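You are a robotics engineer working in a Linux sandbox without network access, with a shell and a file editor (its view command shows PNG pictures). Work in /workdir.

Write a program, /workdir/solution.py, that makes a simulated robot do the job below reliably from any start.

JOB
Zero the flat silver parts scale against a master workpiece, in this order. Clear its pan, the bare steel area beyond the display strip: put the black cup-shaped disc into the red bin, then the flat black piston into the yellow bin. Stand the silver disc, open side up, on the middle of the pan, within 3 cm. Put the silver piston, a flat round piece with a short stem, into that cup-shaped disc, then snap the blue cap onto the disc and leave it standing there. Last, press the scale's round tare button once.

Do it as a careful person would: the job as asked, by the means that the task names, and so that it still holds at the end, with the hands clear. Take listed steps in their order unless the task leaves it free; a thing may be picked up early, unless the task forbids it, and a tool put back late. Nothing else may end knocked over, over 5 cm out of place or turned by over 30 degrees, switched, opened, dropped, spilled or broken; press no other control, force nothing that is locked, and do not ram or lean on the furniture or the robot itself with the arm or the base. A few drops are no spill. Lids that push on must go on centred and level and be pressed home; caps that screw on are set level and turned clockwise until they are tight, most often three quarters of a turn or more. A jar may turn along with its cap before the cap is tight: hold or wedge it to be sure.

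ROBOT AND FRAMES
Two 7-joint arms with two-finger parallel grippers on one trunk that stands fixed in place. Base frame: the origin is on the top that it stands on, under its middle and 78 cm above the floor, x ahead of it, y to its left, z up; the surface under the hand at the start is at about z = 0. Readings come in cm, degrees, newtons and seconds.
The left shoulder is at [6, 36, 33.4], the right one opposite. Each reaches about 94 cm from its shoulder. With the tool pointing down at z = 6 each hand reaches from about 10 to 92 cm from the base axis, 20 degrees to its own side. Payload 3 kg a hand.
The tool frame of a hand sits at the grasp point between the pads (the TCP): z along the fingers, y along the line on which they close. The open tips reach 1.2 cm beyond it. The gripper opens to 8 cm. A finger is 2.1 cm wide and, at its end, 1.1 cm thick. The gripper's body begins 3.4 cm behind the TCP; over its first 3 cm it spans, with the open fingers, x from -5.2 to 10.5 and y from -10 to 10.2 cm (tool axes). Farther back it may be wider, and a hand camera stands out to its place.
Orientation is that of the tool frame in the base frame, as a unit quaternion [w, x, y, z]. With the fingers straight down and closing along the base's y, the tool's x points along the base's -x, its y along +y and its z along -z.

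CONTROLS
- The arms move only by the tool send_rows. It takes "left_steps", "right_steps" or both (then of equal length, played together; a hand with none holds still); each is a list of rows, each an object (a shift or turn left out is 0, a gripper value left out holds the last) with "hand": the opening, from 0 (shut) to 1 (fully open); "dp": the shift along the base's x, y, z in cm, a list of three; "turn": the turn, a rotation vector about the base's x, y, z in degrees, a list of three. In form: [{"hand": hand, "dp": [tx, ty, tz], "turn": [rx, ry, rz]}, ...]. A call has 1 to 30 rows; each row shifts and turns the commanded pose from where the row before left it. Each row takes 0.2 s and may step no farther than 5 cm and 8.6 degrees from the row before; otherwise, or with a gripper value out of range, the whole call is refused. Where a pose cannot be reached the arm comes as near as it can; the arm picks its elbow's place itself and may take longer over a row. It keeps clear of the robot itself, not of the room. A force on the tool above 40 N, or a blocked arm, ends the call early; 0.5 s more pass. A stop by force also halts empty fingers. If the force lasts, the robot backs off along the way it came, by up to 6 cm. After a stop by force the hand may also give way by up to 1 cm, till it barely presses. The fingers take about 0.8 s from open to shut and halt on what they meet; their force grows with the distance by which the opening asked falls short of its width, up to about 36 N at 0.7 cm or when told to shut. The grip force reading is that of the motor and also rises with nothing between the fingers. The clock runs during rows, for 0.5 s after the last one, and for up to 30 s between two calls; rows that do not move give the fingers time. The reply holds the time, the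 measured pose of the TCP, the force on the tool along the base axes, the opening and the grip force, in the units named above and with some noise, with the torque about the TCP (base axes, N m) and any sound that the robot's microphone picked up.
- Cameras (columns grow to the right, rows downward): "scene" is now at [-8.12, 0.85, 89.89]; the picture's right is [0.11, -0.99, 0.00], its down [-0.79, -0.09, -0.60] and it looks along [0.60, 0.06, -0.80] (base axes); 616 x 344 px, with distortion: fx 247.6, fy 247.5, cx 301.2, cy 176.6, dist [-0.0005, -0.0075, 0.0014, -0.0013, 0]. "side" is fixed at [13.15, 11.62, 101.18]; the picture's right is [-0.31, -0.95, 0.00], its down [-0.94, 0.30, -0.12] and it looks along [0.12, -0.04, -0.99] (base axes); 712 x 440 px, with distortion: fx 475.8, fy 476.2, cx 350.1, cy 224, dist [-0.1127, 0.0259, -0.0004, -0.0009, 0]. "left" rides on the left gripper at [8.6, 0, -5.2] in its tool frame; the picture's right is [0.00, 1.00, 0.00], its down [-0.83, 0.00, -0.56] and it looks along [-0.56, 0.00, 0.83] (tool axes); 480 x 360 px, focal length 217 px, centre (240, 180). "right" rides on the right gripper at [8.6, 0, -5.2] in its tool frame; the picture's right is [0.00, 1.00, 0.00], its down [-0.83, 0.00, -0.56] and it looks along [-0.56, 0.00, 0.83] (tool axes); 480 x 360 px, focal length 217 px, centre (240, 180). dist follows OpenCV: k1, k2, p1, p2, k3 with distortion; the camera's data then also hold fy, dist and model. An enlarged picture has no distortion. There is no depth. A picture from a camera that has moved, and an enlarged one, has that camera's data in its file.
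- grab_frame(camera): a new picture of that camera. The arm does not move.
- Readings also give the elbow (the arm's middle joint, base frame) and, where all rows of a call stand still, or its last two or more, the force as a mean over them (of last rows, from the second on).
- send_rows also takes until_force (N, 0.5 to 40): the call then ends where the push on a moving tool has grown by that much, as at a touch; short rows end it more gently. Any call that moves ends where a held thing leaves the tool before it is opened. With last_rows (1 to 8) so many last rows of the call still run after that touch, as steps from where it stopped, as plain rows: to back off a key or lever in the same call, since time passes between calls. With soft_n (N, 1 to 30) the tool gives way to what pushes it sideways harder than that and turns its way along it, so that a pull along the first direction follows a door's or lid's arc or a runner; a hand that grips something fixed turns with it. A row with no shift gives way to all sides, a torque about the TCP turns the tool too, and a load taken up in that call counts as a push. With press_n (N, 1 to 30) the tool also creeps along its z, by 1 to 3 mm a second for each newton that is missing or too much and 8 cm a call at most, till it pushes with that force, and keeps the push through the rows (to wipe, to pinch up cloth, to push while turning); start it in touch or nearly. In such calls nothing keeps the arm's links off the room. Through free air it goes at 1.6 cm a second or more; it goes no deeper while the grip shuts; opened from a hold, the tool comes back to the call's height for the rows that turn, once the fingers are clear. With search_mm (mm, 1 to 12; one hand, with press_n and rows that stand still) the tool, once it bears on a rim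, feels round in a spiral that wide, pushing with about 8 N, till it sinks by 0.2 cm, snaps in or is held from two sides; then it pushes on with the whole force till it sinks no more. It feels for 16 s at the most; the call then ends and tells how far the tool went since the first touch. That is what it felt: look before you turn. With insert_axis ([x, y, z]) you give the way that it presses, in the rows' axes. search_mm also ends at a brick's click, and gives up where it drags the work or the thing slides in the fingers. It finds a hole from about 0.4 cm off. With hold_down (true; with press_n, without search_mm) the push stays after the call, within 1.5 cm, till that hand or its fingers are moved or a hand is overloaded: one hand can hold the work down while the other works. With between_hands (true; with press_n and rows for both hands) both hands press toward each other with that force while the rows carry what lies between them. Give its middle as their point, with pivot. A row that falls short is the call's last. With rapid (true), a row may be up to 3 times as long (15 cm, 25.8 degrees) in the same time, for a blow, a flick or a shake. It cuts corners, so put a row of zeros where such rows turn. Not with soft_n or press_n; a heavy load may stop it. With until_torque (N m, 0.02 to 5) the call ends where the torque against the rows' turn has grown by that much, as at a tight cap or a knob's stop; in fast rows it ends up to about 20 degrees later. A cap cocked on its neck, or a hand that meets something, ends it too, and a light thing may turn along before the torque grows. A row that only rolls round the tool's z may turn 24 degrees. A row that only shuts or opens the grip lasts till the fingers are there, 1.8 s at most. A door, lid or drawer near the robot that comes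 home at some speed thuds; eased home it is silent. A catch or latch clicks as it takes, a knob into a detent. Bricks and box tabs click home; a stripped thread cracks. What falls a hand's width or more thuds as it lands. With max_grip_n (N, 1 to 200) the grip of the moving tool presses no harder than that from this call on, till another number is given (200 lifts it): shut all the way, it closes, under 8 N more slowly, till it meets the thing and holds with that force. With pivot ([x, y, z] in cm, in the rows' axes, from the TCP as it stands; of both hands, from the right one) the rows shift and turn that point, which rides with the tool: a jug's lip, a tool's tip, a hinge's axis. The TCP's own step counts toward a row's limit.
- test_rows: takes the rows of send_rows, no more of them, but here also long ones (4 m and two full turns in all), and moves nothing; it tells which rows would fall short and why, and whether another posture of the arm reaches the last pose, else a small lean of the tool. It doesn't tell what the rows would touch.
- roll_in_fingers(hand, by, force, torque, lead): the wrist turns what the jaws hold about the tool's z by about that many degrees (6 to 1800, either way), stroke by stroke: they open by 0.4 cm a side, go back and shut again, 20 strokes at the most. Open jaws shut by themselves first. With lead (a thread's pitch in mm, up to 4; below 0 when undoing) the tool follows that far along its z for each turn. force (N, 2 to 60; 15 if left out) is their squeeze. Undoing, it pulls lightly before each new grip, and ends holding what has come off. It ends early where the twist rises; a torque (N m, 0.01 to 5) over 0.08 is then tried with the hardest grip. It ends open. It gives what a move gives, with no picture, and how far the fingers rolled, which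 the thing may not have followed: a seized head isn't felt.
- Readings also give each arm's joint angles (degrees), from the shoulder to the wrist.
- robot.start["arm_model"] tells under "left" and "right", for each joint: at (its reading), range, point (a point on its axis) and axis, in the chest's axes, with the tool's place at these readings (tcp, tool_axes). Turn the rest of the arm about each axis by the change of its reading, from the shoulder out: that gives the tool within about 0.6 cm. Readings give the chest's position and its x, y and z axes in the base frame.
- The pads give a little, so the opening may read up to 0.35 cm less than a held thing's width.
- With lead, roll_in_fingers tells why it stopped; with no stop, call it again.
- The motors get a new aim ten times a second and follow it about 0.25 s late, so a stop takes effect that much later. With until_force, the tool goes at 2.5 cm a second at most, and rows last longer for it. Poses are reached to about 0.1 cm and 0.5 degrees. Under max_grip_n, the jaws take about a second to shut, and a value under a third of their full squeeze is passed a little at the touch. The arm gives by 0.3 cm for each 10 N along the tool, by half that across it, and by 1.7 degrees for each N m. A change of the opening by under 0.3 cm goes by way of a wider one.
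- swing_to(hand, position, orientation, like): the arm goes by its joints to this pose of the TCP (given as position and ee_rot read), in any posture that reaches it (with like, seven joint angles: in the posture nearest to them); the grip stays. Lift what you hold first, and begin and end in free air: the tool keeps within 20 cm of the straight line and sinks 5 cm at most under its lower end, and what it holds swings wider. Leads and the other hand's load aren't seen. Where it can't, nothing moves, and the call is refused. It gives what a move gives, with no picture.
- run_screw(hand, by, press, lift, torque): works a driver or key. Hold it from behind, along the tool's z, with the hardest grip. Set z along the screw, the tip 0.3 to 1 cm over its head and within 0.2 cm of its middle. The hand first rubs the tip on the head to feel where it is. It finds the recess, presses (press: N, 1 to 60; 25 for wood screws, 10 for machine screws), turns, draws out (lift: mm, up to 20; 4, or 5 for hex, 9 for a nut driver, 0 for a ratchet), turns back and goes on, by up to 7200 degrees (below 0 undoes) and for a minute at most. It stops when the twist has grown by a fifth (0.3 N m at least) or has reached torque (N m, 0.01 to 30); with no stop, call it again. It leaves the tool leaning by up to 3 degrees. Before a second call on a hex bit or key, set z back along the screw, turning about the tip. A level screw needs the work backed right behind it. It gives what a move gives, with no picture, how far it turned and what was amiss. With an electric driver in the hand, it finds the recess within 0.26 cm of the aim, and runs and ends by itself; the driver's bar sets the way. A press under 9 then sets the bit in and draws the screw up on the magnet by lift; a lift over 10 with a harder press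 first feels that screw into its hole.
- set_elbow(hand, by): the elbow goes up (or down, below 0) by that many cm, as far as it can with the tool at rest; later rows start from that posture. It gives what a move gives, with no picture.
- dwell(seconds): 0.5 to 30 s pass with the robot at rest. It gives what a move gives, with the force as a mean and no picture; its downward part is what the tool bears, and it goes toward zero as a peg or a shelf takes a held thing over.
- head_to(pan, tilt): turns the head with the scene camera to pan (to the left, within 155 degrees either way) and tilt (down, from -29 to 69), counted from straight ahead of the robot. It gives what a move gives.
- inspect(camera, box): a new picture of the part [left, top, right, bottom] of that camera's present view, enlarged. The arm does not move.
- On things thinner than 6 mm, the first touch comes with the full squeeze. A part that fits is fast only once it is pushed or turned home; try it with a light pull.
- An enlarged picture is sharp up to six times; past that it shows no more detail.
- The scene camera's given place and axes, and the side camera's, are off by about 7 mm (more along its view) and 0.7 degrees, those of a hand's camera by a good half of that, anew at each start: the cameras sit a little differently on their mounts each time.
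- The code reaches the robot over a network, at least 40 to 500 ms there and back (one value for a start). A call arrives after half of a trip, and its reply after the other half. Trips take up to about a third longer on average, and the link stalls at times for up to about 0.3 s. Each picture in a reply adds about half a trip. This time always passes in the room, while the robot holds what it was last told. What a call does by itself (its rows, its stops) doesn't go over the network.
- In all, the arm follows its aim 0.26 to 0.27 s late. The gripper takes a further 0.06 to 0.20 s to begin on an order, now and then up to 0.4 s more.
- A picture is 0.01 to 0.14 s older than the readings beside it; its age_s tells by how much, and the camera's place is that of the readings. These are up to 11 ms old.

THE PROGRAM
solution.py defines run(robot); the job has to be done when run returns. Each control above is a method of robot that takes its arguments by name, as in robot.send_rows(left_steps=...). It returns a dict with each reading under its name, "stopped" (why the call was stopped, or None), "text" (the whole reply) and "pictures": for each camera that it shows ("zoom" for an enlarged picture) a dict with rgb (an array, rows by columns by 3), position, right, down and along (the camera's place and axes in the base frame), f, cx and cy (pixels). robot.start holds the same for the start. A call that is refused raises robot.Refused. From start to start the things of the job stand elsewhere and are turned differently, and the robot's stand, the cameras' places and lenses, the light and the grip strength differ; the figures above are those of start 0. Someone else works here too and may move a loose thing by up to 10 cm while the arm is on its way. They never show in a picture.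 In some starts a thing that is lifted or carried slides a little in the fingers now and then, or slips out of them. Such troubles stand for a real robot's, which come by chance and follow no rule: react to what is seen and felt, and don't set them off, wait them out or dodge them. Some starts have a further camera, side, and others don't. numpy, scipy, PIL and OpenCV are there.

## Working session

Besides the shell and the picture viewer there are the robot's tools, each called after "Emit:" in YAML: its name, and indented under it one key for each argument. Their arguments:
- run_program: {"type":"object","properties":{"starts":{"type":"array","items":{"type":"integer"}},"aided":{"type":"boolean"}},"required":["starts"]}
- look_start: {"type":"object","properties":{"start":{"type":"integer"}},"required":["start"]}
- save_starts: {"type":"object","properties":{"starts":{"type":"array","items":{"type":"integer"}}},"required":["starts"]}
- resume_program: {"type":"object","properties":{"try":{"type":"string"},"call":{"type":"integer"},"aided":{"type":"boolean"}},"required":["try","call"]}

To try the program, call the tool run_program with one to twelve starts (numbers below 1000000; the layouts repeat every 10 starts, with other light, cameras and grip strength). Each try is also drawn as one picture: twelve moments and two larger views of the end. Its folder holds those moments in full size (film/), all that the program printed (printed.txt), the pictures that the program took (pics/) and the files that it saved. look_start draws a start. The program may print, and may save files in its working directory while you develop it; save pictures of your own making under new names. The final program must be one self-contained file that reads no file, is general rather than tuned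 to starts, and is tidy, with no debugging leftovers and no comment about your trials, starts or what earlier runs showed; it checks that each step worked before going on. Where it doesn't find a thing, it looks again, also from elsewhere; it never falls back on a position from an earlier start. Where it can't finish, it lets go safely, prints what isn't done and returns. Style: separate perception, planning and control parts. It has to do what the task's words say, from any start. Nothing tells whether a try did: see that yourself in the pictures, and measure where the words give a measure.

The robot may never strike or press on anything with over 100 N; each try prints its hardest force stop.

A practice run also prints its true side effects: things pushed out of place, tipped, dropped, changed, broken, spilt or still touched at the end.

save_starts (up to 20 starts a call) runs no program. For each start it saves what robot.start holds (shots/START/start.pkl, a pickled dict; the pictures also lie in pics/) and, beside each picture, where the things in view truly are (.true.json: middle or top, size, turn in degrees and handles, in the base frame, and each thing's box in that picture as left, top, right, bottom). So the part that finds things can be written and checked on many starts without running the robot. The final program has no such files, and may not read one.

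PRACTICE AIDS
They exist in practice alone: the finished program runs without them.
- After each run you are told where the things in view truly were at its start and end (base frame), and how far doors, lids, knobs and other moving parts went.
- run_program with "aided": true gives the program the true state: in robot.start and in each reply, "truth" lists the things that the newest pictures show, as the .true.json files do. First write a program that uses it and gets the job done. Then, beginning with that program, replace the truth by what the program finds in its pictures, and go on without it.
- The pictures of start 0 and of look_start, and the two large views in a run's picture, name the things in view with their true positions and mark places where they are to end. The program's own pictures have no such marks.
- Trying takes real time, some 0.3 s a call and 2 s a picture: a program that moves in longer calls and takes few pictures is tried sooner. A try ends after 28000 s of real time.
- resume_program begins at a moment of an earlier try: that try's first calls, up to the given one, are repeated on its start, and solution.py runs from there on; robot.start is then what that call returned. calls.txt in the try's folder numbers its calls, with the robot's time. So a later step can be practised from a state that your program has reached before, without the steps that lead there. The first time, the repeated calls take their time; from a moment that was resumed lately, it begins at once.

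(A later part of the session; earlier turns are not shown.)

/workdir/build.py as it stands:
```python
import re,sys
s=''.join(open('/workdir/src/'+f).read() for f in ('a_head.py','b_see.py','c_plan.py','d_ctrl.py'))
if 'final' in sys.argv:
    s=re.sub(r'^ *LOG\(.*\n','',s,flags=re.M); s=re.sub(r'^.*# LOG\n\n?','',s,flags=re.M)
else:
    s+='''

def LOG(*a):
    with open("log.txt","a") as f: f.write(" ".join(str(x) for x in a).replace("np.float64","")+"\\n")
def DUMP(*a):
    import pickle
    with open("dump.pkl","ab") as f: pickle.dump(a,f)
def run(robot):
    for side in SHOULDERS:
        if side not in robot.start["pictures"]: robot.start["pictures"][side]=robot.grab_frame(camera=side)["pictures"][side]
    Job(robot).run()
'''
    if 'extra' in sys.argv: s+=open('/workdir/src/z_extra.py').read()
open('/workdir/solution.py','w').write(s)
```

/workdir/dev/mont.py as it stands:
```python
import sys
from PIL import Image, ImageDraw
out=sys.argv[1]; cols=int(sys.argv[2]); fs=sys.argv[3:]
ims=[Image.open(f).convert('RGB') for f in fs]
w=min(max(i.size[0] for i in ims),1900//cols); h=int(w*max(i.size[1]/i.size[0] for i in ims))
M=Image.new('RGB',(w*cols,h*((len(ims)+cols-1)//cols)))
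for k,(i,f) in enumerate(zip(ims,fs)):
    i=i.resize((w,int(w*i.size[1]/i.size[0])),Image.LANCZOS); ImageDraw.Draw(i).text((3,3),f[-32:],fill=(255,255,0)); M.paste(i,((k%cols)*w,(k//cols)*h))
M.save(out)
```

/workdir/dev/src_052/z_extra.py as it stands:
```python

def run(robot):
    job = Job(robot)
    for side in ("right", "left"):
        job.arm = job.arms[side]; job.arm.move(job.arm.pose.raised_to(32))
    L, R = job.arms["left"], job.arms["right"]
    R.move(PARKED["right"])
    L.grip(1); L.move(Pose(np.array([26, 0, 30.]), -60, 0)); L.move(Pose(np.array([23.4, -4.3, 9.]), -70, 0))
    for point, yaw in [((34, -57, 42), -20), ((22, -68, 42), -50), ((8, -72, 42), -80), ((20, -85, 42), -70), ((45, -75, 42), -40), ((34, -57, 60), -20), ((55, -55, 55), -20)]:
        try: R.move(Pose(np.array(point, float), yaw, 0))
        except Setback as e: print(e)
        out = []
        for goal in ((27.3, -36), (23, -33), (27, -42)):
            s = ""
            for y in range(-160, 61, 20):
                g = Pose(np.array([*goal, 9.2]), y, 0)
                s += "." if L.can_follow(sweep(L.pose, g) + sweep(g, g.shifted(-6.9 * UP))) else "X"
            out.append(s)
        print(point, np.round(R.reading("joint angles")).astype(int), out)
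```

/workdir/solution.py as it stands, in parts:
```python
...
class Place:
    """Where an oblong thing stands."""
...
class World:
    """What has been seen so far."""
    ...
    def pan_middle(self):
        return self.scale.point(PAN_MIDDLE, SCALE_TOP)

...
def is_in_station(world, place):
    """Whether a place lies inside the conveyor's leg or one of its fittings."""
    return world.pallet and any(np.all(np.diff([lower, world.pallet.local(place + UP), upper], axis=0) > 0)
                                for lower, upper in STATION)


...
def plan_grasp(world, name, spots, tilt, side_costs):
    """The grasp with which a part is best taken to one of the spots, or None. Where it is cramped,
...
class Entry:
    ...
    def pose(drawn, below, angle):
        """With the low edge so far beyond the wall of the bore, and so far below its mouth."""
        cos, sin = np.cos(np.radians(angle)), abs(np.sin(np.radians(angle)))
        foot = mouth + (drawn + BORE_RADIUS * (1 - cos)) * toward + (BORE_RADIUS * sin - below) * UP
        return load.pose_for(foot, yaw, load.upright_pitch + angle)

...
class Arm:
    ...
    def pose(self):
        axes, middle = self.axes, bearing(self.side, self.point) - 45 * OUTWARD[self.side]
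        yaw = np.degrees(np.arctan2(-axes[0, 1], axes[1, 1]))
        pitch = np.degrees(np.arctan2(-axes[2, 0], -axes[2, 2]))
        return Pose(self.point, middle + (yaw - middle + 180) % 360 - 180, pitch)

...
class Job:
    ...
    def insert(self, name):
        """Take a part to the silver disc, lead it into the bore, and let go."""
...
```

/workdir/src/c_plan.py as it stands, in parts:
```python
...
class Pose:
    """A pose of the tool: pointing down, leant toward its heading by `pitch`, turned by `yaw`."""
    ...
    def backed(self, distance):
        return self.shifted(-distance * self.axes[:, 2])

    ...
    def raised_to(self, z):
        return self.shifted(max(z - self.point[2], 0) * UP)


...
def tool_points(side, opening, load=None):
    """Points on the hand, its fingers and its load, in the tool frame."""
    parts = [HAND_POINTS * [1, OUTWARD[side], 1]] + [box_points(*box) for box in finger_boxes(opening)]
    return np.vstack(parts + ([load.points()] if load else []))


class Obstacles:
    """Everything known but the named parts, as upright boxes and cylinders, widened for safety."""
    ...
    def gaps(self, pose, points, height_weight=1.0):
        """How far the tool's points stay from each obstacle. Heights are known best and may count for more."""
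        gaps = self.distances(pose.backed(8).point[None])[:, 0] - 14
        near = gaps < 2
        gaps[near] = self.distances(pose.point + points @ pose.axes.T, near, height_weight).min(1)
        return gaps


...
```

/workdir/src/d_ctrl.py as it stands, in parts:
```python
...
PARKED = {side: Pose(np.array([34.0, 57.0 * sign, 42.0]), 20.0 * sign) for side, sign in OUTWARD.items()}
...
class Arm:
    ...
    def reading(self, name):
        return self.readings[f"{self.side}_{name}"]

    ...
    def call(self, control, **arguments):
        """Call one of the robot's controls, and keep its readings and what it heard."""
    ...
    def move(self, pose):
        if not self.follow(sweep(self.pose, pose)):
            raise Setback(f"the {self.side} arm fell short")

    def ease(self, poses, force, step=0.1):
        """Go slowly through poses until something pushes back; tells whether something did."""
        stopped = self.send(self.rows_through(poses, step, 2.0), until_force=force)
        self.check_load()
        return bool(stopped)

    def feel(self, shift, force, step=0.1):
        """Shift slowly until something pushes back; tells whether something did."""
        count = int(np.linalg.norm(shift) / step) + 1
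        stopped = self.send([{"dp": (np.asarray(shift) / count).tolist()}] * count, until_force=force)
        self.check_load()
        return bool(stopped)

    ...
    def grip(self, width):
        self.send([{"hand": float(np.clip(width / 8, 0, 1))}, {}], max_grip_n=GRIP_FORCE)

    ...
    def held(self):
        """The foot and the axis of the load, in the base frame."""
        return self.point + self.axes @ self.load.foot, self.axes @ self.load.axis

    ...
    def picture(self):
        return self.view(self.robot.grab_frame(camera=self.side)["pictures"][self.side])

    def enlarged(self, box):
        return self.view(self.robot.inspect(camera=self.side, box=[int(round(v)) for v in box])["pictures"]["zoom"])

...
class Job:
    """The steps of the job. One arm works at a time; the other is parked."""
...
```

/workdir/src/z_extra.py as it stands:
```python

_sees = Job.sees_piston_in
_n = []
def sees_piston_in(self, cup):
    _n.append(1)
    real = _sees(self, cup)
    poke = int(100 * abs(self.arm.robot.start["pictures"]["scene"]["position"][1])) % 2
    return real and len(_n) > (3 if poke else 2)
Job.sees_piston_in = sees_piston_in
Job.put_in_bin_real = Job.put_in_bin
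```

Emit:
run_program:
  starts: [100,102,103,104,106,108]
  aided: true

```text
start 100: the program ran to its end; ended at 435 s after 198 calls; force stops 0; side effects: none; picture: runs/058_start100/film.png
truly, at the start (base frame, cm): disc middle [30.8, 6.7, 2.9], turned -151.0 degrees; rejects bin middle [39.5, 31.0, 2.5], turned -84.0 degrees; piston middle [36.3, 13.3, 2.6], turned -117.0 degrees; pistons bin middle [49.5, -13.6, 2.5], turned 88.0 degrees; disc middle [25.3, 22.3, 1.3], turned 169.0 degrees; parts scale pan top [33.3, 10.2, 1.8], turned -90.0 degrees; piston middle [48.0, 10.4, 0.8], turned -123.0 degrees; parts scale tare button middle [25.3, 5.0, 1.9], slid to -0.0 (shut 0.0, open 0.2); emergency stop middle [49.0, 44.9, 8.1], slid to 0.0 (shut 0.0, open 0.8); pallet plate middle [59.5, 9.8, 13.0], turned 0.0 degrees; conveyor stop button middle [43.2, 44.9, 6.0], slid to -0.0 (shut 0.0, open 0.4); conveyor start button middle [43.2, 48.8, 6.0], slid to -0.0 (shut 0.0, open 0.4); belt speed dial middle [44.1, 53.5, 6.4], turned to 0.0 degrees (shut -45.0, open 45.0); pallet gate middle [47.1, 70.0, 13.5], slid to 0.0 (shut 0.0, open 2.4); main switch middle [49.6, 60.3, 6.4], turned to 90.0 degrees (shut 0.0, open 90.0); destination switch middle [44.3, 60.3, 6.4], turned to -45.0 degrees (shut -45.0, open 45.0)
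truly, at the end (base frame, cm): disc middle [39.4, 31.0, 1.4], turned 172.0 degrees; rejects bin middle [39.5, 31.0, 2.5], turned -84.0 degrees; piston middle [49.4, -13.4, 1.1], turned -146.0 degrees; pistons bin middle [49.5, -13.6, 2.5], turned 88.0 degrees; disc middle [33.4, 10.5, 3.1], turned 180.0 degrees; parts scale pan top [33.3, 10.2, 1.8], turned -90.0 degrees; piston middle [33.3, 10.4, 3.1], turned -120.0 degrees; parts scale tare button middle [25.3, 5.0, 1.9], slid to -0.0 (shut 0.0, open 0.2); pallet gate middle [47.1, 70.0, 13.5], slid to 0.0 (shut 0.0, open 2.4); belt speed dial middle [44.1, 53.5, 6.4], turned to 0.0 degrees (shut -45.0, open 45.0); destination switch middle [44.3, 60.3, 6.4], turned to -45.0 degrees (shut -45.0, open 45.0); conveyor start button middle [43.2, 48.8, 6.0], slid to -0.0 (shut 0.0, open 0.4); main switch middle [49.6, 60.3, 6.4], turned to 90.0 degrees (shut 0.0, open 90.0); emergency stop middle [49.0, 44.9, 8.1], slid to 0.0 (shut 0.0, open 0.8); conveyor stop button middle [43.2, 44.9, 6.0], slid to -0.0 (shut 0.0, open 0.4); disc tray middle [26.5, 60.0, 0.8], turned 0.0 degrees
truly, parts that move: parts scale tare button slides from 0 (shut) to 2 (open) mm: -0 at the start, -0 to -0 on the way, -0 at the end; emergency stop slides from 0 (shut) to 8 (open) mm: 0 at the start, 0 to 0 on the way, 0 at the end; conveyor stop button slides from 0 (shut) to 4 (open) mm: -0 at the start, -0 to -0 on the way, -0 at the end; conveyor start button slides from 0 (shut) to 4 (open) mm: -0 at the start, -0 to -0 on the way, -0 at the end; belt speed dial turns from -45 (shut) to 45 (open) degrees: 0 at the start, 0 to 0 on the way, 0 at the end; pallet gate slides from 0 (shut) to 24 (open) mm: 0 at the start, 0 to 0 on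 the way, 0 at the end; main switch turns from 0 (shut) to 90 (open) degrees: 90 at the start, 90 to 90 on the way, 90 at the end; destination switch turns from -45 (shut) to 45 (open) degrees: -45 at the start, -45 to -45 on the way, -45 at the end
Setback: the right arm fell short.
Done.

start 102: the program ran to its end; ended at 363 s after 209 calls; force stops 0; side effects: none; picture: runs/058_start102/film.png
truly, at the start (base frame, cm): disc middle [26.4, -9.1, 2.9], turned 82.0 degrees; rejects bin middle [28.5, 18.9, 2.5], turned -75.0 degrees; piston middle [24.3, -2.6, 2.6], turned -93.0 degrees; pistons bin middle [39.5, -29.2, 2.5], turned 172.0 degrees; disc middle [15.5, 9.5, 1.3], turned 166.0 degrees; parts scale pan top [23.3, -4.8, 1.8], turned -90.0 degrees; piston middle [35.5, -1.4, 0.8], turned -10.0 degrees; parts scale tare button middle [15.3, -10.0, 1.9], slid to -0.0 (shut 0.0, open 0.2); disc middle [46.4, 11.1, 16.1], turned 0.0 degrees; pallet plate middle [49.5, 4.8, 13.0], turned 0.0 degrees; emergency stop middle [39.0, 39.9, 8.1], slid to 0.0 (shut 0.0, open 0.8)
truly, at the end (base frame, cm): disc middle [28.4, 18.3, 1.4], turned 51.0 degrees; rejects bin middle [28.5, 18.9, 2.5], turned -75.0 degrees; piston middle [41.7, -29.5, 1.1], turned -104.0 degrees; pistons bin middle [39.5, -29.2, 2.5], turned 172.0 degrees; disc middle [24.2, -4.4, 3.1], turned 166.0 degrees; parts scale pan top [23.3, -4.8, 1.8], turned -90.0 degrees; piston middle [24.2, -4.3, 3.1], turned 28.0 degrees; parts scale tare button middle [15.3, -10.0, 1.9], slid to -0.0 (shut 0.0, open 0.2); pallet gate middle [37.1, 65.0, 13.5], slid to 0.0 (shut 0.0, open 2.4); destination switch middle [34.3, 55.3, 6.4], turned to -45.0 degrees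 (shut -45.0, open 45.0); main switch middle [39.6, 55.3, 6.4], turned to 90.0 degrees (shut 0.0, open 90.0); belt speed dial middle [34.1, 48.5, 6.4], turned to 0.0 degrees (shut -45.0, open 45.0); emergency stop middle [39.0, 39.9, 8.1], slid to 0.0 (shut 0.0, open 0.8); conveyor start button middle [33.2, 43.8, 6.0], slid to -0.0 (shut 0.0, open 0.4); conveyor stop button middle [33.2, 39.9, 6.0], slid to -0.0 (shut 0.0, open 0.4); press ram middle [30.0, 95.0, 19.5], slid to 0.0 (shut 0.0, open 6.6)
truly, parts that move: parts scale tare button slides from 0 (shut) to 2 (open) mm: -0 at the start, -0 to -0 on the way, -0 at the end; emergency stop slides from 0 (shut) to 8 (open) mm: 0 at the start, 0 to 0 on the way, 0 at the end; pallet gate slides from 0 (shut) to 24 (open) mm: 0 at the start, 0 to 0 on the way, 0 at the end; destination switch turns from -45 (shut) to 45 (open) degrees: -45 at the start, -45 to -45 on the way, -45 at the end; main switch turns from 0 (shut) to 90 (open) degrees: 90 at the start, 90 to 90 on the way, 90 at the end; belt speed dial turns from -45 (shut) to 45 (open) degrees: 0 at the start, 0 to 0 on the way, 0 at the end; conveyor start button slides from 0 (shut) to 4 (open) mm: -0 at the start, -0 to -0 on the way, -0 at the end; conveyor stop button slides from 0 (shut) to 4 (open) mm: -0 at the start, -0 to -0 on the way, -0 at the end
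Done.

start 103: the program ran to its end; ended at 358 s after 202 calls; force stops 0; side effects: none; picture: runs/058_start103/film.png
truly, at the start (base frame, cm): disc middle [25.1, 2.6, 2.9], turned -81.0 degrees; rejects bin middle [26.4, 27.0, 2.5], turned -171.0 degrees; piston middle [23.5, 10.1, 2.6], turned 99.0 degrees; pistons bin middle [40.6, -28.5, 2.5], turned 78.0 degrees; disc middle [17.5, 17.0, 1.3], turned 0.0 degrees; parts scale pan top [20.8, 6.1, 1.8], turned -90.0 degrees; piston middle [36.9, 4.2, 0.8], turned -70.0 degrees; parts scale tare button middle [12.8, 0.9, 1.9], slid to -0.0 (shut 0.0, open 0.2); emergency stop middle [39.0, 44.9, 8.1], slid to 0.0 (shut 0.0, open 0.8); disc middle [46.4, 16.1, 16.1], turned 0.0 degrees; conveyor stop button middle [33.2, 44.9, 6.0], slid to -0.0 (shut 0.0, open 0.4); conveyor start button middle [33.2, 48.8, 6.0], slid to -0.0 (shut 0.0, open 0.4); belt speed dial middle [34.1, 53.5, 6.4], turned to 0.0 degrees (shut -45.0, open 45.0); main switch middle [39.6, 60.3, 6.4], turned to 90.0 degrees (shut 0.0, open 90.0); pallet plate middle [49.5, 9.8, 13.0], turned 0.0 degrees; destination switch middle [34.3, 60.3, 6.4], turned to -45.0 degrees (shut -45.0, open 45.0)
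truly, at the end (base frame, cm): disc middle [26.5, 26.4, 1.4], turned -61.0 degrees; rejects bin middle [26.4, 27.0, 2.5], turned -171.0 degrees; piston middle [40.3, -29.1, 1.1], turned 39.0 degrees; pistons bin middle [40.6, -28.5, 2.5], turned 78.0 degrees; disc middle [21.1, 6.5, 3.1], turned 28.0 degrees; parts scale pan top [20.8, 6.1, 1.8], turned -90.0 degrees; piston middle [21.1, 6.4, 3.1], turned -61.0 degrees; parts scale tare button middle [12.8, 0.9, 1.9], slid to -0.0 (shut 0.0, open 0.2); pallet gate middle [37.1, 70.0, 13.5], slid to 0.0 (shut 0.0, open 2.4); destination switch middle [34.3, 60.3, 6.4], turned to -45.0 degrees (shut -45.0, open 45.0); belt speed dial middle [34.1, 53.5, 6.4], turned to 0.0 degrees (shut -45.0, open 45.0); main switch middle [39.6, 60.3, 6.4], turned to 90.0 degrees (shut 0.0, open 90.0); emergency stop middle [39.0, 44.9, 8.1], slid to 0.0 (shut 0.0, open 0.8); conveyor start button middle [33.2, 48.8, 6.0], slid to -0.0 (shut 0.0, open 0.4); conveyor stop button middle [33.2, 44.9, 6.0], slid to -0.0 (shut 0.0, open 0.4); press lever middle [33.5, 95.5, 32.0], turned to -0.0 degrees (shut 0.0, open 90.0)
truly, parts that move: parts scale tare button slides from 0 (shut) to 2 (open) mm: -0 at the start, -0 to -0 on the way, -0 at the end; emergency stop slides from 0 (shut) to 8 (open) mm: 0 at the start, 0 to 0 on the way, 0 at the end; conveyor stop button slides from 0 (shut) to 4 (open) mm: -0 at the start, -0 to -0 on the way, -0 at the end; conveyor start button slides from 0 (shut) to 4 (open) mm: -0 at the start, -0 to -0 on the way, -0 at the end; belt speed dial turns from -45 (shut) to 45 (open) degrees: 0 at the start, 0 to 0 on the way, 0 at the end; main switch turns from 0 (shut) to 90 (open) degrees: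 90 at the start, 90 to 90 on the way, 90 at the end; destination switch turns from -45 (shut) to 45 (open) degrees: -45 at the start, -45 to -45 on the way, -45 at the end; pallet gate slides from 0 (shut) to 24 (open) mm: 0 at the start, 0 to 0 on the way, 0 at the end
Done.

start 104: the program ran to its end; ended at 409 s after 214 calls; force stops 0; side effects: none; picture: runs/058_start104/film.png
truly, at the start (base frame, cm): disc middle [21.8, 0.5, 2.9], turned -160.0 degrees; rejects bin middle [32.3, 23.0, 2.5], turned -165.0 degrees; piston middle [18.1, 7.2, 2.6], turned 32.0 degrees; pistons bin middle [38.4, -29.0, 2.5], turned -23.0 degrees; disc middle [16.5, 18.2, 1.3], turned -55.0 degrees; parts scale pan top [23.3, 5.5, 1.8], turned -90.0 degrees; piston middle [35.9, 7.1, 0.8], turned -166.0 degrees; parts scale tare button middle [15.3, 0.3, 1.9], slid to -0.0 (shut 0.0, open 0.2); pallet plate middle [49.5, 4.8, 13.0], turned 0.0 degrees; emergency stop middle [39.0, 39.9, 8.1], slid to 0.0 (shut 0.0, open 0.8); disc middle [46.4, 11.1, 16.1], turned 0.0 degrees; main switch middle [39.6, 55.3, 6.4], turned to 90.0 degrees (shut 0.0, open 90.0); belt speed dial middle [34.1, 48.5, 6.4], turned to 0.0 degrees (shut -45.0, open 45.0); conveyor start button middle [33.2, 43.8, 6.0], slid to -0.0 (shut 0.0, open 0.4); conveyor stop button middle [33.2, 39.9, 6.0], slid to -0.0 (shut 0.0, open 0.4); destination switch middle [34.3, 55.3, 6.4], turned to -45.0 degrees (shut -45.0, open 45.0)
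truly, at the end (base frame, cm): disc middle [32.0, 23.2, 1.4], turned -150.0 degrees; rejects bin middle [32.3, 23.0, 2.5], turned -165.0 degrees; piston middle [38.4, -29.0, 1.1], turned 29.0 degrees; pistons bin middle [38.4, -29.0, 2.5], turned -23.0 degrees; disc middle [23.2, 5.9, 3.1], turned -59.0 degrees; parts scale pan top [23.3, 5.5, 1.8], turned -90.0 degrees; piston middle [23.2, 5.9, 3.1], turned -158.0 degrees; parts scale tare button middle [15.3, 0.3, 1.9], slid to -0.0 (shut 0.0, open 0.2); pallet gate middle [37.1, 65.0, 13.5], slid to 0.0 (shut 0.0, open 2.4); press lever middle [33.5, 90.5, 32.0], turned to -0.0 degrees (shut 0.0, open 90.0); destination switch middle [34.3, 55.3, 6.4], turned to -45.0 degrees (shut -45.0, open 45.0); main switch middle [39.6, 55.3, 6.4], turned to 90.0 degrees (shut 0.0, open 90.0); belt speed dial middle [34.1, 48.5, 6.4], turned to 0.0 degrees (shut -45.0, open 45.0); emergency stop middle [39.0, 39.9, 8.1], slid to 0.0 (shut 0.0, open 0.8); conveyor start button middle [33.2, 43.8, 6.0], slid to -0.0 (shut 0.0, open 0.4); conveyor stop button middle [33.2, 39.9, 6.0], slid to -0.0 (shut 0.0, open 0.4)
truly, parts that move: parts scale tare button slides from 0 (shut) to 2 (open) mm: -0 at the start, -0 to -0 on the way, -0 at the end; emergency stop slides from 0 (shut) to 8 (open) mm: 0 at the start, 0 to 0 on the way, 0 at the end; main switch turns from 0 (shut) to 90 (open) degrees: 90 at the start, 90 to 90 on the way, 90 at the end; belt speed dial turns from -45 (shut) to 45 (open) degrees: 0 at the start, 0 to 0 on the way, 0 at the end; conveyor start button slides from 0 (shut) to 4 (open) mm: -0 at the start, -0 to -0 on the way, -0 at the end; conveyor stop button slides from 0 (shut) to 4 (open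) mm: -0 at the start, -0 to -0 on the way, -0 at the end; destination switch turns from -45 (shut) to 45 (open) degrees: -45 at the start, -45 to -45 on the way, -45 at the end; pallet gate slides from 0 (shut) to 24 (open) mm: 0 at the start, 0 to 0 on the way, 0 at the end
Setback: the black piston was no longer under the fingers.
Done.

start 106: the program ran to its end; ended at 377 s after 194 calls; force stops 0; side effects: none; picture: runs/058_start106/film.png
truly, at the start (base frame, cm): disc middle [26.9, 1.2, 2.9], turned -35.0 degrees; rejects bin middle [38.2, 29.2, 2.5], turned -23.0 degrees; piston middle [35.4, 6.0, 2.6], turned 106.0 degrees; pistons bin middle [41.5, -18.4, 2.5], turned 107.0 degrees; disc middle [19.7, 17.7, 1.3], turned -88.0 degrees; parts scale pan top [31.8, 6.1, 1.8], turned -90.0 degrees; piston middle [40.5, 10.0, 0.8], turned 0.0 degrees; parts scale tare button middle [23.8, 0.9, 1.9], slid to -0.0 (shut 0.0, open 0.2); emergency stop middle [39.0, 44.9, 8.1], slid to 0.0 (shut 0.0, open 0.8); disc middle [46.4, 16.1, 16.1], turned 0.0 degrees; conveyor stop button middle [33.2, 44.9, 6.0], slid to -0.0 (shut 0.0, open 0.4); conveyor start button middle [33.2, 48.8, 6.0], slid to -0.0 (shut 0.0, open 0.4); pallet plate middle [49.5, 9.8, 13.0], turned 0.0 degrees; belt speed dial middle [34.1, 53.5, 6.4], turned to 0.0 degrees (shut -45.0, open 45.0); main switch middle [39.6, 60.3, 6.4], turned to 90.0 degrees (shut 0.0, open 90.0); destination switch middle [34.3, 60.3, 6.4], turned to -45.0 degrees (shut -45.0, open 45.0)
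truly, at the end (base frame, cm): disc middle [38.0, 28.6, 1.4], turned -125.0 degrees; rejects bin middle [38.2, 29.2, 2.5], turned -23.0 degrees; piston middle [41.8, -17.6, 1.1], turned 106.0 degrees; pistons bin middle [41.5, -18.4, 2.5], turned 107.0 degrees; disc middle [32.0, 6.0, 3.1], turned -80.0 degrees; parts scale pan top [31.8, 6.1, 1.8], turned -90.0 degrees; piston middle [32.0, 6.0, 3.1], turned -3.0 degrees; parts scale tare button middle [23.7, 0.9, 1.9], slid to -0.0 (shut 0.0, open 0.2); pallet gate middle [37.1, 70.0, 13.5], slid to 0.0 (shut 0.0, open 2.4); destination switch middle [34.3, 60.3, 6.4], turned to -45.0 degrees (shut -45.0, open 45.0); belt speed dial middle [34.1, 53.5, 6.4], turned to 0.0 degrees (shut -45.0, open 45.0); main switch middle [39.6, 60.3, 6.4], turned to 90.0 degrees (shut 0.0, open 90.0); emergency stop middle [39.0, 44.9, 8.1], slid to 0.0 (shut 0.0, open 0.8); conveyor start button middle [33.2, 48.8, 6.0], slid to -0.0 (shut 0.0, open 0.4); conveyor stop button middle [33.2, 44.9, 6.0], slid to -0.0 (shut 0.0, open 0.4)
truly, parts that move: parts scale tare button slides from 0 (shut) to 2 (open) mm: -0 at the start, -0 to -0 on the way, -0 at the end; emergency stop slides from 0 (shut) to 8 (open) mm: 0 at the start, 0 to 0 on the way, 0 at the end; conveyor stop button slides from 0 (shut) to 4 (open) mm: -0 at the start, -0 to -0 on the way, -0 at the end; conveyor start button slides from 0 (shut) to 4 (open) mm: -0 at the start, -0 to -0 on the way, -0 at the end; belt speed dial turns from -45 (shut) to 45 (open) degrees: 0 at the start, 0 to 0 on the way, 0 at the end; main switch turns from 0 (shut) to 90 (open) degrees: 90 at the start, 90 to 90 on the way, 90 at the end; destination switch turns from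 -45 (shut) to 45 (open) degrees: -45 at the start, -45 to -45 on the way, -45 at the end; pallet gate slides from 0 (shut) to 24 (open) mm: 0 at the start, 0 to 0 on the way, 0 at the end
Done.

start 108: the program ran to its end; ended at 385 s after 208 calls; force stops 0; side effects: none; picture: runs/058_start108/film.png
truly, at the start (base frame, cm): disc middle [22.1, -13.1, 2.9], turned 97.0 degrees; rejects bin middle [23.7, 18.7, 2.5], turned -157.0 degrees; piston middle [23.3, -4.4, 2.6], turned 0.0 degrees; pistons bin middle [27.2, -35.9, 2.5], turned -140.0 degrees; disc middle [14.9, 6.4, 1.3], turned 97.0 degrees; parts scale pan top [23.3, -7.9, 1.8], turned -90.0 degrees; piston middle [39.8, 0.6, 0.8], turned 28.0 degrees; parts scale tare button middle [15.3, -13.1, 1.9], slid to -0.0 (shut 0.0, open 0.2); disc middle [46.4, 11.1, 16.1], turned 0.0 degrees; pallet plate middle [49.5, 4.8, 13.0], turned 0.0 degrees; emergency stop middle [39.0, 39.9, 8.1], slid to 0.0 (shut 0.0, open 0.8); cap middle [32.0, -20.0, 0.4], turned 0.0 degrees; conveyor stop button middle [33.2, 39.9, 6.0], slid to -0.0 (shut 0.0, open 0.4)
truly, at the end (base frame, cm): disc middle [23.9, 18.0, 1.4], turned 138.0 degrees; rejects bin middle [23.7, 18.7, 2.5], turned -157.0 degrees; piston middle [29.2, -33.8, 1.1], turned 20.0 degrees; pistons bin middle [27.2, -35.9, 2.5], turned -140.0 degrees; disc middle [23.3, -7.9, 3.1], turned 96.0 degrees; parts scale pan top [23.3, -7.9, 1.8], turned -90.0 degrees; piston middle [44.3, 6.1, 0.8], turned 36.0 degrees; parts scale tare button middle [15.3, -13.1, 1.9], slid to -0.0 (shut 0.0, open 0.2); pallet gate middle [37.1, 65.0, 13.5], slid to 0.0 (shut 0.0, open 2.4); destination switch middle [34.3, 55.3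, 6.4], turned to -45.0 degrees (shut -45.0, open 45.0); main switch middle [39.6, 55.3, 6.4], turned to 90.0 degrees (shut 0.0, open 90.0); belt speed dial middle [34.1, 48.5, 6.4], turned to 0.0 degrees (shut -45.0, open 45.0); emergency stop middle [39.0, 39.9, 8.1], slid to 0.0 (shut 0.0, open 0.8); conveyor start button middle [33.2, 43.8, 6.0], slid to -0.0 (shut 0.0, open 0.4); conveyor stop button middle [33.2, 39.9, 6.0], slid to -0.0 (shut 0.0, open 0.4); disc tray middle [16.5, 55.0, 0.8], turned 0.0 degrees
truly, parts that move: parts scale tare button slides from 0 (shut) to 2 (open) mm: -0 at the start, -0 to -0 on the way, -0 at the end; emergency stop slides from 0 (shut) to 8 (open) mm: 0 at the start, 0 to 0 on the way, 0 at the end; conveyor stop button slides from 0 (shut) to 4 (open) mm: -0 at the start, -0 to -0 on the way, -0 at the end; pallet gate slides from 0 (shut) to 24 (open) mm: 0 at the start, 0 to 0 on the way, 0 at the end; destination switch turns from -45 (shut) to 45 (open) degrees: -45 at the start, -45 to -45 on the way, -45 at the end; main switch turns from 0 (shut) to 90 (open) degrees: 90 at the start, 90 to 90 on the way, 90 at the end; belt speed dial turns from -45 (shut) to 45 (open) degrees: 0 at the start, 0 to 0 on the way, 0 at the end; conveyor start button slides from 0 (shut) to 4 (open) mm: -0 at the start, -0 to -0 on the way, -0 at the end
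Setback: the silver piston was no longer under the fingers.
Setback: there is no room to grasp the silver piston.
Setback: there is no room to grasp the silver piston.
Setback: there is no room to grasp the silver piston.
Setback: there is no room to grasp the silver piston.
Setback: there is no room to grasp the silver piston.
Not done: put the silver piston into the disc; snap the blue cap on; press the tare button.
```

```bash
cd /workdir && for d in runs/058_*; do echo "== $d"; grep -E "^(seated|poked|on disc|on pan|SETBACK|pressed|tare)" $d/log.txt | cut -c1-110; done
```

```text
== runs/058_start100
on pan silver disc 0.31
on pan silver disc 0.16
seated [-0.02 -0.06  0.  ] 0.6
seated [-0.04 -0.06  0.  ] 0.6
seated [-0.05 -0.07  0.  ] 0.59
on disc silver piston [ 0.16 -0.37  0.24] 5.9 0.37
poked 2.01 [-0.6, -2.3, 10.8]
SETBACK the right arm fell short [31.03 11.54  7.89] 313.2
on pan silver disc 0.35
seated [-0.06 -0.02  0.  ] 0.63
on disc blue cap [ 0.02 -0.07 -0.33] 0.6 0.73
pressed 16 [ 0.05 -0.02 -0.01] [-0.9, 0.1, 2.1] ['heard: snap']
on pan capped disc 0.26
tare None ['heard: click'] [0.08 0.12 0.48]
on pan capped disc 0.2
== runs/058_start102
on pan silver disc 0.05
on pan silver disc 1.21
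seated [-0.01  0.01  0.  ] 0.58
seated [-0.04  0.01  0.  ] 0.6
seated [-0.08  0.    0.  ] 0.57
on disc blue cap [-0.01  0.09 -0.34] 0.2 0.74
pressed 16 [ 0.07  0.01 -0.01] [-0.1, 0.0, 1.6] ['heard: snap']
on pan capped disc 0.98
tare None ['heard: click'] [0.02 0.1  0.42]
on pan capped disc 0.98
== runs/058_start103
on pan silver disc 0.02
on pan silver disc 0.13
seated [ 0.02 -0.06  0.  ] 0.6
seated [ 0.02 -0.07  0.  ] 0.6
seated [ 0.02 -0.11  0.  ] 0.61
on disc blue cap [-0.    0.01 -0.38] 0.4 0.67
pressed 16 [0.1  0.02 0.01] [-1.1, -0.2, 1.0] ['heard: snap']
on pan capped disc 0.55
tare None ['heard: click'] [-0.05 -0.13  0.41]
on pan capped disc 0.55
== runs/058_start104
SETBACK the black piston was no longer under the fingers [18.8   8.93 10.69] 134.2
on pan silver disc 0.15
on pan silver disc 0.16
seated [-0.01 -0.    0.  ] 0.57
seated [-0.02  0.03  0.  ] 0.6
seated [-0.01  0.03  0.  ] 0.62
on disc silver piston [-0.05  0.17 -1.63] 9.0 0.3
poked 2.03 [-1.6, -2.6, 12.8]
on disc blue cap [ 0.02 -0.05 -0.33] 0.7 0.74
pressed 16 [-0.   -0.02  0.  ] [0.0, 1.0, 2.1] ['heard: snap']
on pan capped disc 0.33
tare None ['heard: click'] [-0.03 -0.05  0.35]
on pan capped disc 0.32
== runs/058_start106
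on pan silver disc 0.21
on pan silver disc 0.31
seated [-0.02 -0.    0.  ] 0.58
seated [-0.06 -0.01  0.  ] 0.62
seated [-0.03 -0.01  0.  ] 0.64
on disc silver piston [-0.45  0.43 -2.17] 19.1 0.38
poked 2.0 [-2.0, -4.4, 14.4]
on disc blue cap [ 0.01 -0.04 -0.32] 0.1 0.72
pressed 16 [0.06 0.01 0.  ] [-0.9, 0.1, 1.8] ['heard: snap']
on pan capped disc 0.34
tare None ['heard: click'] [-0.01 -0.08  0.44]
on pan capped disc 0.41
== runs/058_start108
on pan silver disc 0.07
SETBACK the silver piston was no longer under the fingers [38.01  0.59  8.79] 323.4
SETBACK there is no room to grasp the silver piston [44.12  6.19 24.06] 342.4
SETBACK there is no room to grasp the silver piston [44.3   6.21 23.96] 350.6
SETBACK there is no room to grasp the silver piston [44.24  6.19 23.96] 358.2
SETBACK there is no room to grasp the silver piston [44.2   6.11 24.05] 366.0
SETBACK there is no room to grasp the silver piston [44.23  6.16 24.02] 373.5
```

```bash
cd /workdir && d=runs/058_start108; grep -vE "^(J |TEST|follow|scale|pallet)" $d/log.txt | sed -n '/plan silver piston/,$p' | cut -c1-200 | head -16; ls $d/pics/*.png | tail -32 | xargs -n1 basename | tr '\n' ' '; ls $d/film; grep -n "fell short" -B12 runs/058_start100/log.txt | cut -c1-260
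```

```text
plan silver piston ('left', Pose(point=array([39.01462429,  0.80183771,  2.20087099]), yaw=(0.0), pitch=(15.0)), 2.6)
sight silver piston [39.01  0.8   0.  ] -> [ 3.977e+01  6.400e-01 -1.000e-02] 0.61
sight silver piston [39.76  0.64  0.  ] -> [40.25  1.04  0.12] 0.07
SETBACK the silver piston was no longer under the fingers [38.01  0.59  8.79] 323.4
plan silver piston ('left', Pose(point=array([39.75925242,  0.64301102,  2.2567523 ]), yaw=(0.0), pitch=(20.0)), 2.6)
sight silver piston [39.76  0.64  0.  ] -> [40.12  1.1   1.12] 0.06
sight silver piston [44.06  6.04  0.  ] -> [44.13  6.13  0.2 ] 0.62
survey ((39.759252423285375), (0.6430110236095818), 24) (21.3,-7.9,0) (49.2,5.0,0) {'red': (23.7,18.8,203), 'yellow': (27.1,-35.9,220)} {'blue cap': [31.6, -19.2, 0.0], 'black disc': [23.8, 18.0, 0.3]
plan silver piston None
sight silver piston [61.31  5.27  0.  ] -> [62.67  5.18 -1.36] 0.31
sight silver piston [44.11  6.07  0.  ] -> [44.16  6.18  0.25] 0.69
survey ((44.20993679810578), (6.168092584431166), 24) (21.3,-7.9,0) (49.2,5.0,0) {'red': (23.7,18.8,203), 'yellow': (27.1,-35.9,220)} {'blue cap': [31.6, -19.2, 0.0], 'black disc': [23.8, 18.0, 0.3], 
SETBACK there is no room to grasp the silver piston [44.12  6.19 24.06] 342.4
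plan silver piston None
sight silver piston [61.42  5.28  0.  ] -> [62.59  5.18 -1.23] 0.31
sight silver piston [44.22  6.08  0.  ] -> [44.15  6.17  0.28] 0.68
201_zoom.png 202_zoom.png 203_zoom.png 204_zoom.png 207_left.png 208_zoom.png 209_zoom.png 210_zoom.png 211_zoom.png 212_zoom.png 213_zoom.png 217_left.png 218_zoom.png 219_zoom.png 220_zoom.png 221_zoom.png 222_zoom.png 223_zoom.png 226_left.png 227_zoom.png 228_zoom.png 229_zoom.png 230_zoom.png 231_zoom.png 232_zoom.png 235_left.png 236_zoom.png 237_zoom.png 238_zoom.png 239_zoom.png 240_zoom.png 242_zoom.png 00_0s.png
01_22s.png
02_49s.png
03_68s.png
04_90s.png
05_115s.png
06_144s.png
07_185s.png
08_222s.png
09_270s.png
10_339s.png
11_385s.png
126-J right [35, 20, 24, 130, -15, 33, 30] [33.3, 10.2, 11.8]
127-seated [-0.04 -0.06  0.  ] 0.6
128-J right [21, 23, 37, 129, -25, 35, -43] [33.3, 10.2, 11.8]
129-seated [-0.05 -0.07  0.  ] 0.59
130-on disc silver piston [ 0.16 -0.37  0.24] 5.9 0.37
131-J right [21, 23, 37, 129, -25, 35, -43] [33.3, 10.2, 11.8]
132-J right [33, 20, 28, 130, -16, 34, 13] [31.2, 11.6, 12.6]
133-J right [36, 26, 24, 129, -22, 29, 18] [31.2, 11.6, 7.8]
134-J right [38, 30, 21, 128, -25, 26, 20] [31.3, 11.5, 5.0]
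135-J right [39, 30, 21, 127, -25, 26, 20] [31.2, 11.6, 5.0]
136-poked 2.01 [-0.6, -2.3, 10.8]
137-J right [36, 26, 25, 129, -21, 29, 17] [31.0, 11.5, 7.9]
138:SETBACK the right arm fell short [31.03 11.54  7.89] 313.2
```

```bash
cd /workdir && d=runs/058_start108; python dev/mont.py /tmp/m108.png 2 $d/film/11_385s.png $d/pics/000_scene.png $d/pics/217_left.png $d/pics/223_zoom.png; python -c "
from PIL import Image; print(Image.open('runs/058_start108/film.png').size)"
```

```text
(1280, 1000)
```

View /tmp/m108.png

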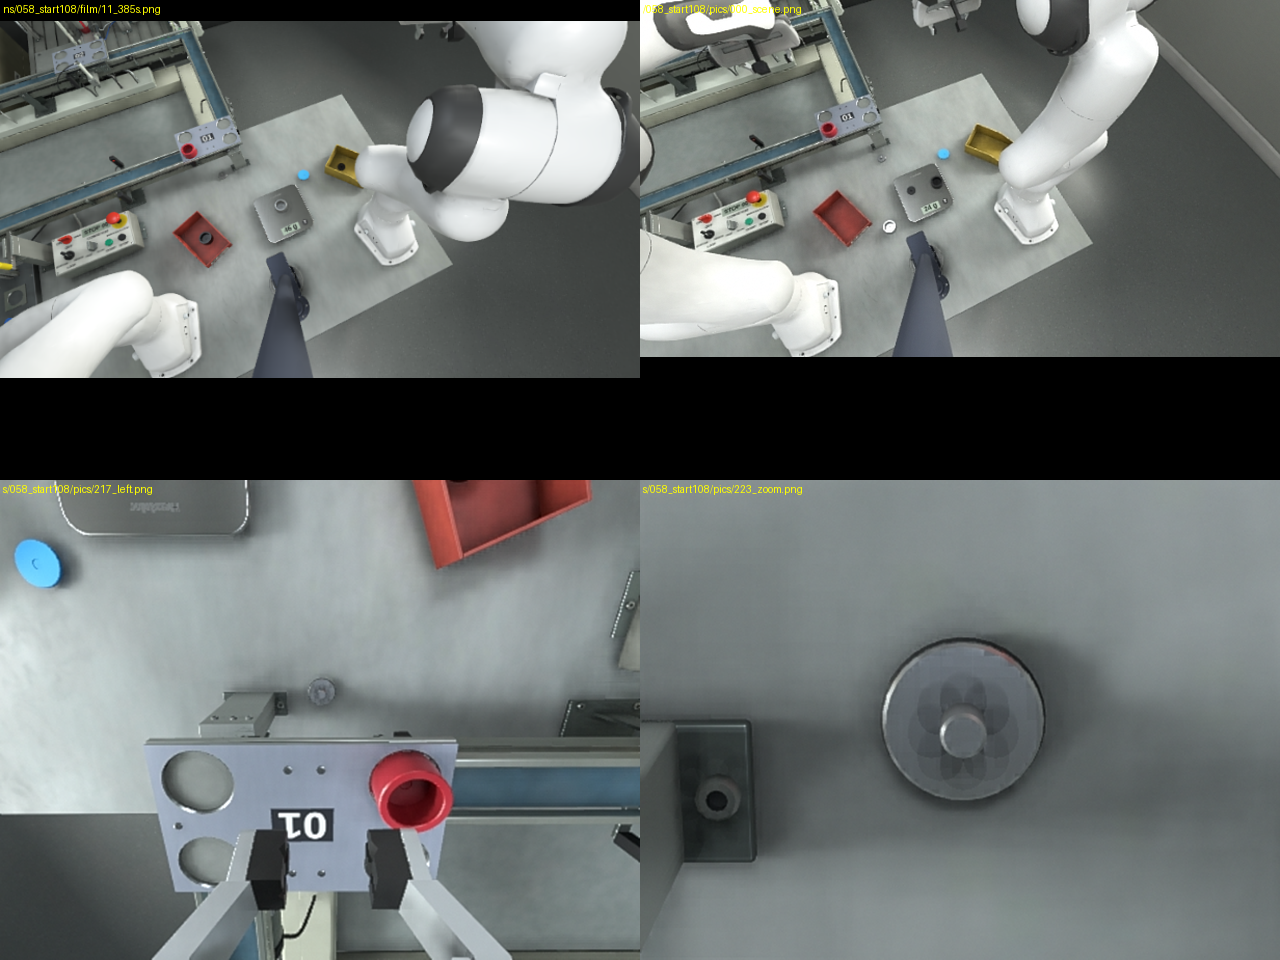

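```bash
cd /workdir && python build.py && cat > /tmp/map.py <<'EOF'
import sys, numpy as np, time
sys.path.insert(0,'/workdir')
import solution as S
S.LOG=lambda *a:None
from multiprocessing import Pool
def world():
    w=S.World(); w.scale=S.Place(21.4,-7.9,0); w.pallet=S.Place(49.5,4.8,0)
    w.bins={'red':S.Place(23.7,18.8,203),'yellow':S.Place(27.1,-35.9,220)}
    w.parts={'silver disc':w.pan_middle()}
    return w
name=sys.argv[1]
def f(p):
    w=world(); w.parts[name]=np.array([49.5+p[0],4.8+p[1],0.])
    if S.is_in_station(w,w.parts[name]): return '  ##'
    g=S.plan_grasp(w,name,[(0.,w.pan_middle()+2.5*S.UP)],0,{'left':0,'right':0})
    return '   .' if g is None else '%4d'%g.pose.pitch
xs=np.arange(-9,-2.9,0.5); ys=np.arange(-14,17,3)
with Pool() as P: r=P.map(f,[(x,y) for y in ys for x in xs],1)
print('    '+''.join('%5.1f'%x for x in xs))
for i,y in enumerate(ys): print('%3d '%y+' '.join(r[i*len(xs):(i+1)*len(xs)]))
EOF
nproc; time python /tmp/map.py "silver piston"; time python /tmp/map.py "blue cap"
```

```text
2
     -9.0 -8.5 -8.0 -7.5 -7.0 -6.5 -6.0 -5.5 -5.0 -4.5 -4.0 -3.5 -3.0
-14  -10  -10   10   15   15   20   20   20   20   20   20   20   20
-11   20   20   20   30   30   30   30    .    .    .    .    .    .
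 -8   20   30   25   30    .    .    .    .    .    .   ##   ##   ##
 -5   20   30   25   30    .    .    .    .    .    .   ##   ##   ##
 -2   20   30   30   30    .    .    .    .    .    .    .    .    .
  1   20   20   30   30   30   30    .    .    .    .    .    .    .
  4   20   20   20   30   30   30    .    .    .    .    .    .    .
  7   20   20   20   30   30   30    .    .    .    .    .    .    .
 10   20   20   30   30   30    .    .    .    .    .    .    .    .
 13   30   30   30   30    .    .    .    .    .    .    .    .    .
 16  -30    .    .    .    .    .    .    .    .    .    .    .    .
     -9.0 -8.5 -8.0 -7.5 -7.0 -6.5 -6.0 -5.5 -5.0 -4.5 -4.0 -3.5 -3.0
-14  -10  -10   -5   10   10   10   10   10   10   10   10   10   10
-11   10   20   20   20  -20  -20    .    .    .    .    .    .    .
 -8   20   20    .    .    .    .    .    .    .    .   ##   ##   ##
 -5   20   20    .    .    .    .    .    .    .    .   ##   ##   ##
 -2   20   20    .    .    .    .    .    .    .    .    .    .    .
  1   20   20   20   20    .    .    .    .    .    .    .    .    .
  4   15   20   20   20    .    .    .    .    .    .    .    .    .
  7   20   20   20   20    .    .    .    .    .    .    .    .    .
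 10   20   20   20    .    .    .    .    .    .    .    .    .    .
 13   20    .    .    .    .    .    .    .    .    .    .    .    .
 16    .    .    .    .    .    .    .    .    .    .    .    .    .
real	0m33.281s
user	1m3.924s
sys	0m0.253s

real	0m24.287s
user	0m46.935s
sys	0m0.152s
```

```bash
cd /workdir && python - <<'EOF'
import glob,re,numpy as np
# displacements of parts seen in logs: last good place before a failed sighting and the next good one
for f in sorted(glob.glob('runs/0[2-5]*/log.txt')):
    pr=open(f.replace('log.txt','printed.txt')).read() if glob.glob(f.replace('log.txt','printed.txt')) else ''
    if 'DROP' in pr or 'DISPLACED' in pr and 0: continue
    last={}; bad={}; held=set()
    for l in open(f):
        m=re.match(r'gripped (\w+ \w+)',l)
        if m: held.add(m[1])
        m=re.match(r'sight (\w+ \w+) \[(.*?)\] -> \[(.*?)\] ([\d.-]+)',l)
        if not m or m[1] in held or m[1] in('tare button','capped disc'): continue
        p=np.array(m[3].split(),float); s=float(m[4])
        if s>0.5:
            if m[1] in last and np.hypot(*(p-last[m[1]])[:2])>2.5: print(f[5:-8],m[1],last[m[1]][:2].round(1),'->',p[:2].round(1),round(np.hypot(*(p-last[m[1]])[:2]),1))
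            last[m[1]]=p
EOF
```

```text
022_start40 black disc [30.4  6.5] -> [26.  11.9] 7.0
022_start43 black disc [25.   2.7] -> [16.9  4.6] 8.3
028_start49 silver piston [44.6  0.4] -> [38.8 -2.6] 6.4
028_start57 silver disc [34.8 14.4] -> [26.4 18.1] 9.2
028_start62 black disc [15.3  9.4] -> [26.3 -9.3] 21.7
030_start53 silver disc [17.4 16.9] -> [15.  21.9] 5.5
032_start64 black disc [21.9  0.6] -> [25.7  4.2] 5.2
032_start66 blue cap [27.   1.8] -> [40.6 -5.3] 15.3
032_start66 black disc [19.7 18.2] -> [27.   1.8] 18.0
032_start68 black disc [15.3  6.8] -> [ 22.5 -12.9] 20.9
032_start68 black piston [23.4 -4.4] -> [16.8 -8.3] 7.6
032_start69 silver disc [29.5  9.8] -> [39.   8.6] 9.6
032_start71 silver piston [39.5  4. ] -> [41.5 -2.7] 7.1
038_start11 black piston [30.9  3.8] -> [31.9 -2.9] 6.7
038_start17 black piston [36.8  6.1] -> [29.6  2.6] 8.1
040_start15 silver disc [14.1 11. ] -> [ 7.3 13.4] 7.2
045_start78 black disc [ 22. -13.] -> [18.4 -5. ] 8.8
045_start82 black disc [15.8 10. ] -> [26.7 -8.8] 21.7
046_start87 black disc [41.3  1.4] -> [33.9 -2.2] 8.2
046_start88 black piston [23.5 -4.5] -> [15.5 -9.6] 9.5
046_start92 black disc [15.8 10. ] -> [26.7 -8.8] 21.6
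049_start101 black disc [25.9 -6.3] -> [31.4 -1. ] 7.6
049_start108 black disc [14.6  6.6] -> [ 22.  -13.1] 21.0
049_start108 black piston [23.1 -4.2] -> [16.4 -2.3] 6.9
052_start113 black disc [25.2  2.7] -> [20.   3.2] 5.2
052_start114 silver disc [16.7 18.3] -> [20.5 24.6] 7.3
052_start120 black disc [31.   6.7] -> [28.2 14.3] 8.1
053_start107 silver piston [47.3  9.7] -> [42.3 18.3] 10.0
053_start122 silver disc [15.8  9.6] -> [10.   7.4] 6.2
056_start126 black piston [35.4  5.9] -> [25.6  4.4] 9.9
056_start142 black disc [15.4  9.2] -> [26.5 -9.5] 21.7
057_start102 silver piston [35.6 -1.4] -> [33.5 -7.4] 6.3
057_start108 black disc [14.6  6.6] -> [ 22. -13.] 20.9
058_start103 silver disc [17.6 16.8] -> [27.3 18.6] 9.9
058_start104 black piston [18.1  7.3] -> [25.8  2.9] 8.9
058_start108 black disc [14.6  6.6] -> [ 22.  -13.1] 21.0
058_start108 silver piston [39.8  0.6] -> [44.1  6.1] 7.0
```

```bash
cd /workdir && cat > src/z_extra.py <<'EOF'

def run(robot):
    job = Job(robot)
    for side in ("right", "left"):
        job.arm = job.arms[side]; job.arm.move(job.arm.pose.raised_to(32))
    L, R = job.arms["left"], job.arms["right"]
    L.move(PARKED["left"])
    P = np.array([49.5, 9.8, 0])
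    R.grip(2.0)
    for x, z in ((-6, 15), (-5, 19)):
        R.move(Pose(P + [x - 2, -20, 26], 90, 40)); R.move(Pose(P + [x, -17, z], 90, 55)); R.picture(); R.enlarged([120, 90, 360, 270])
    R.move(Pose(P + [-14, -20, 26], 60, 30)); R.move(Pose(P + [-18, 0, 22], 0, 30))
    R.move(Pose(P + [-14, 0, 14], 0, 55)); R.picture()
    for y, yaw, pitch, z in [(y, 0, 30, 2.35) for y in (12, 8, 4, 1.3, -1.5)] + [(4, 0, 33, 2.4), (4, 0, 36, 2.9), (4, 0, 25, 2.3), (4, 0, 20, 2.3),
                             (1.3, -15, 30, 2.35), (1.3, 15, 30, 2.35), (1.3, -30, 30, 2.35), (-1.5, -20, 30, 2.35)]:
        start = Pose(P + [-9.0, y, z], yaw, pitch)
        try:
            R.move(start.backed(7)); hit0 = R.ease([start], 3, 0.4)
            if hit0: print("early", y, yaw, pitch, (R.point - P).round(2), R.reading("wrist_force"), R.reading("moment"))
            else:
                R.feel([2.0, 0, 0], 3, 0.3) or R.feel([4.5, 0, 0], 3, 0.1)
                r = R.call(robot.dwell, seconds=0.6)
                print("touch", y, yaw, pitch, (R.point - P).round(2), R.reading("wrist_force"), R.reading("moment"), "model gaps",
                      end=" ")
                w = World(); w.pallet = Place(*P[:2], 0)
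                print(Obstacles(w, margin=0).gaps(R.pose, tool_points("right", 2.0)).round(2)[[0, 4, 5, 6, 7, 8, 9]])
                R.move(start)
            R.move(start.backed(7))
        except Setback as e: print(e)
EOF
python build.py extra
```

```text
(no output)
```

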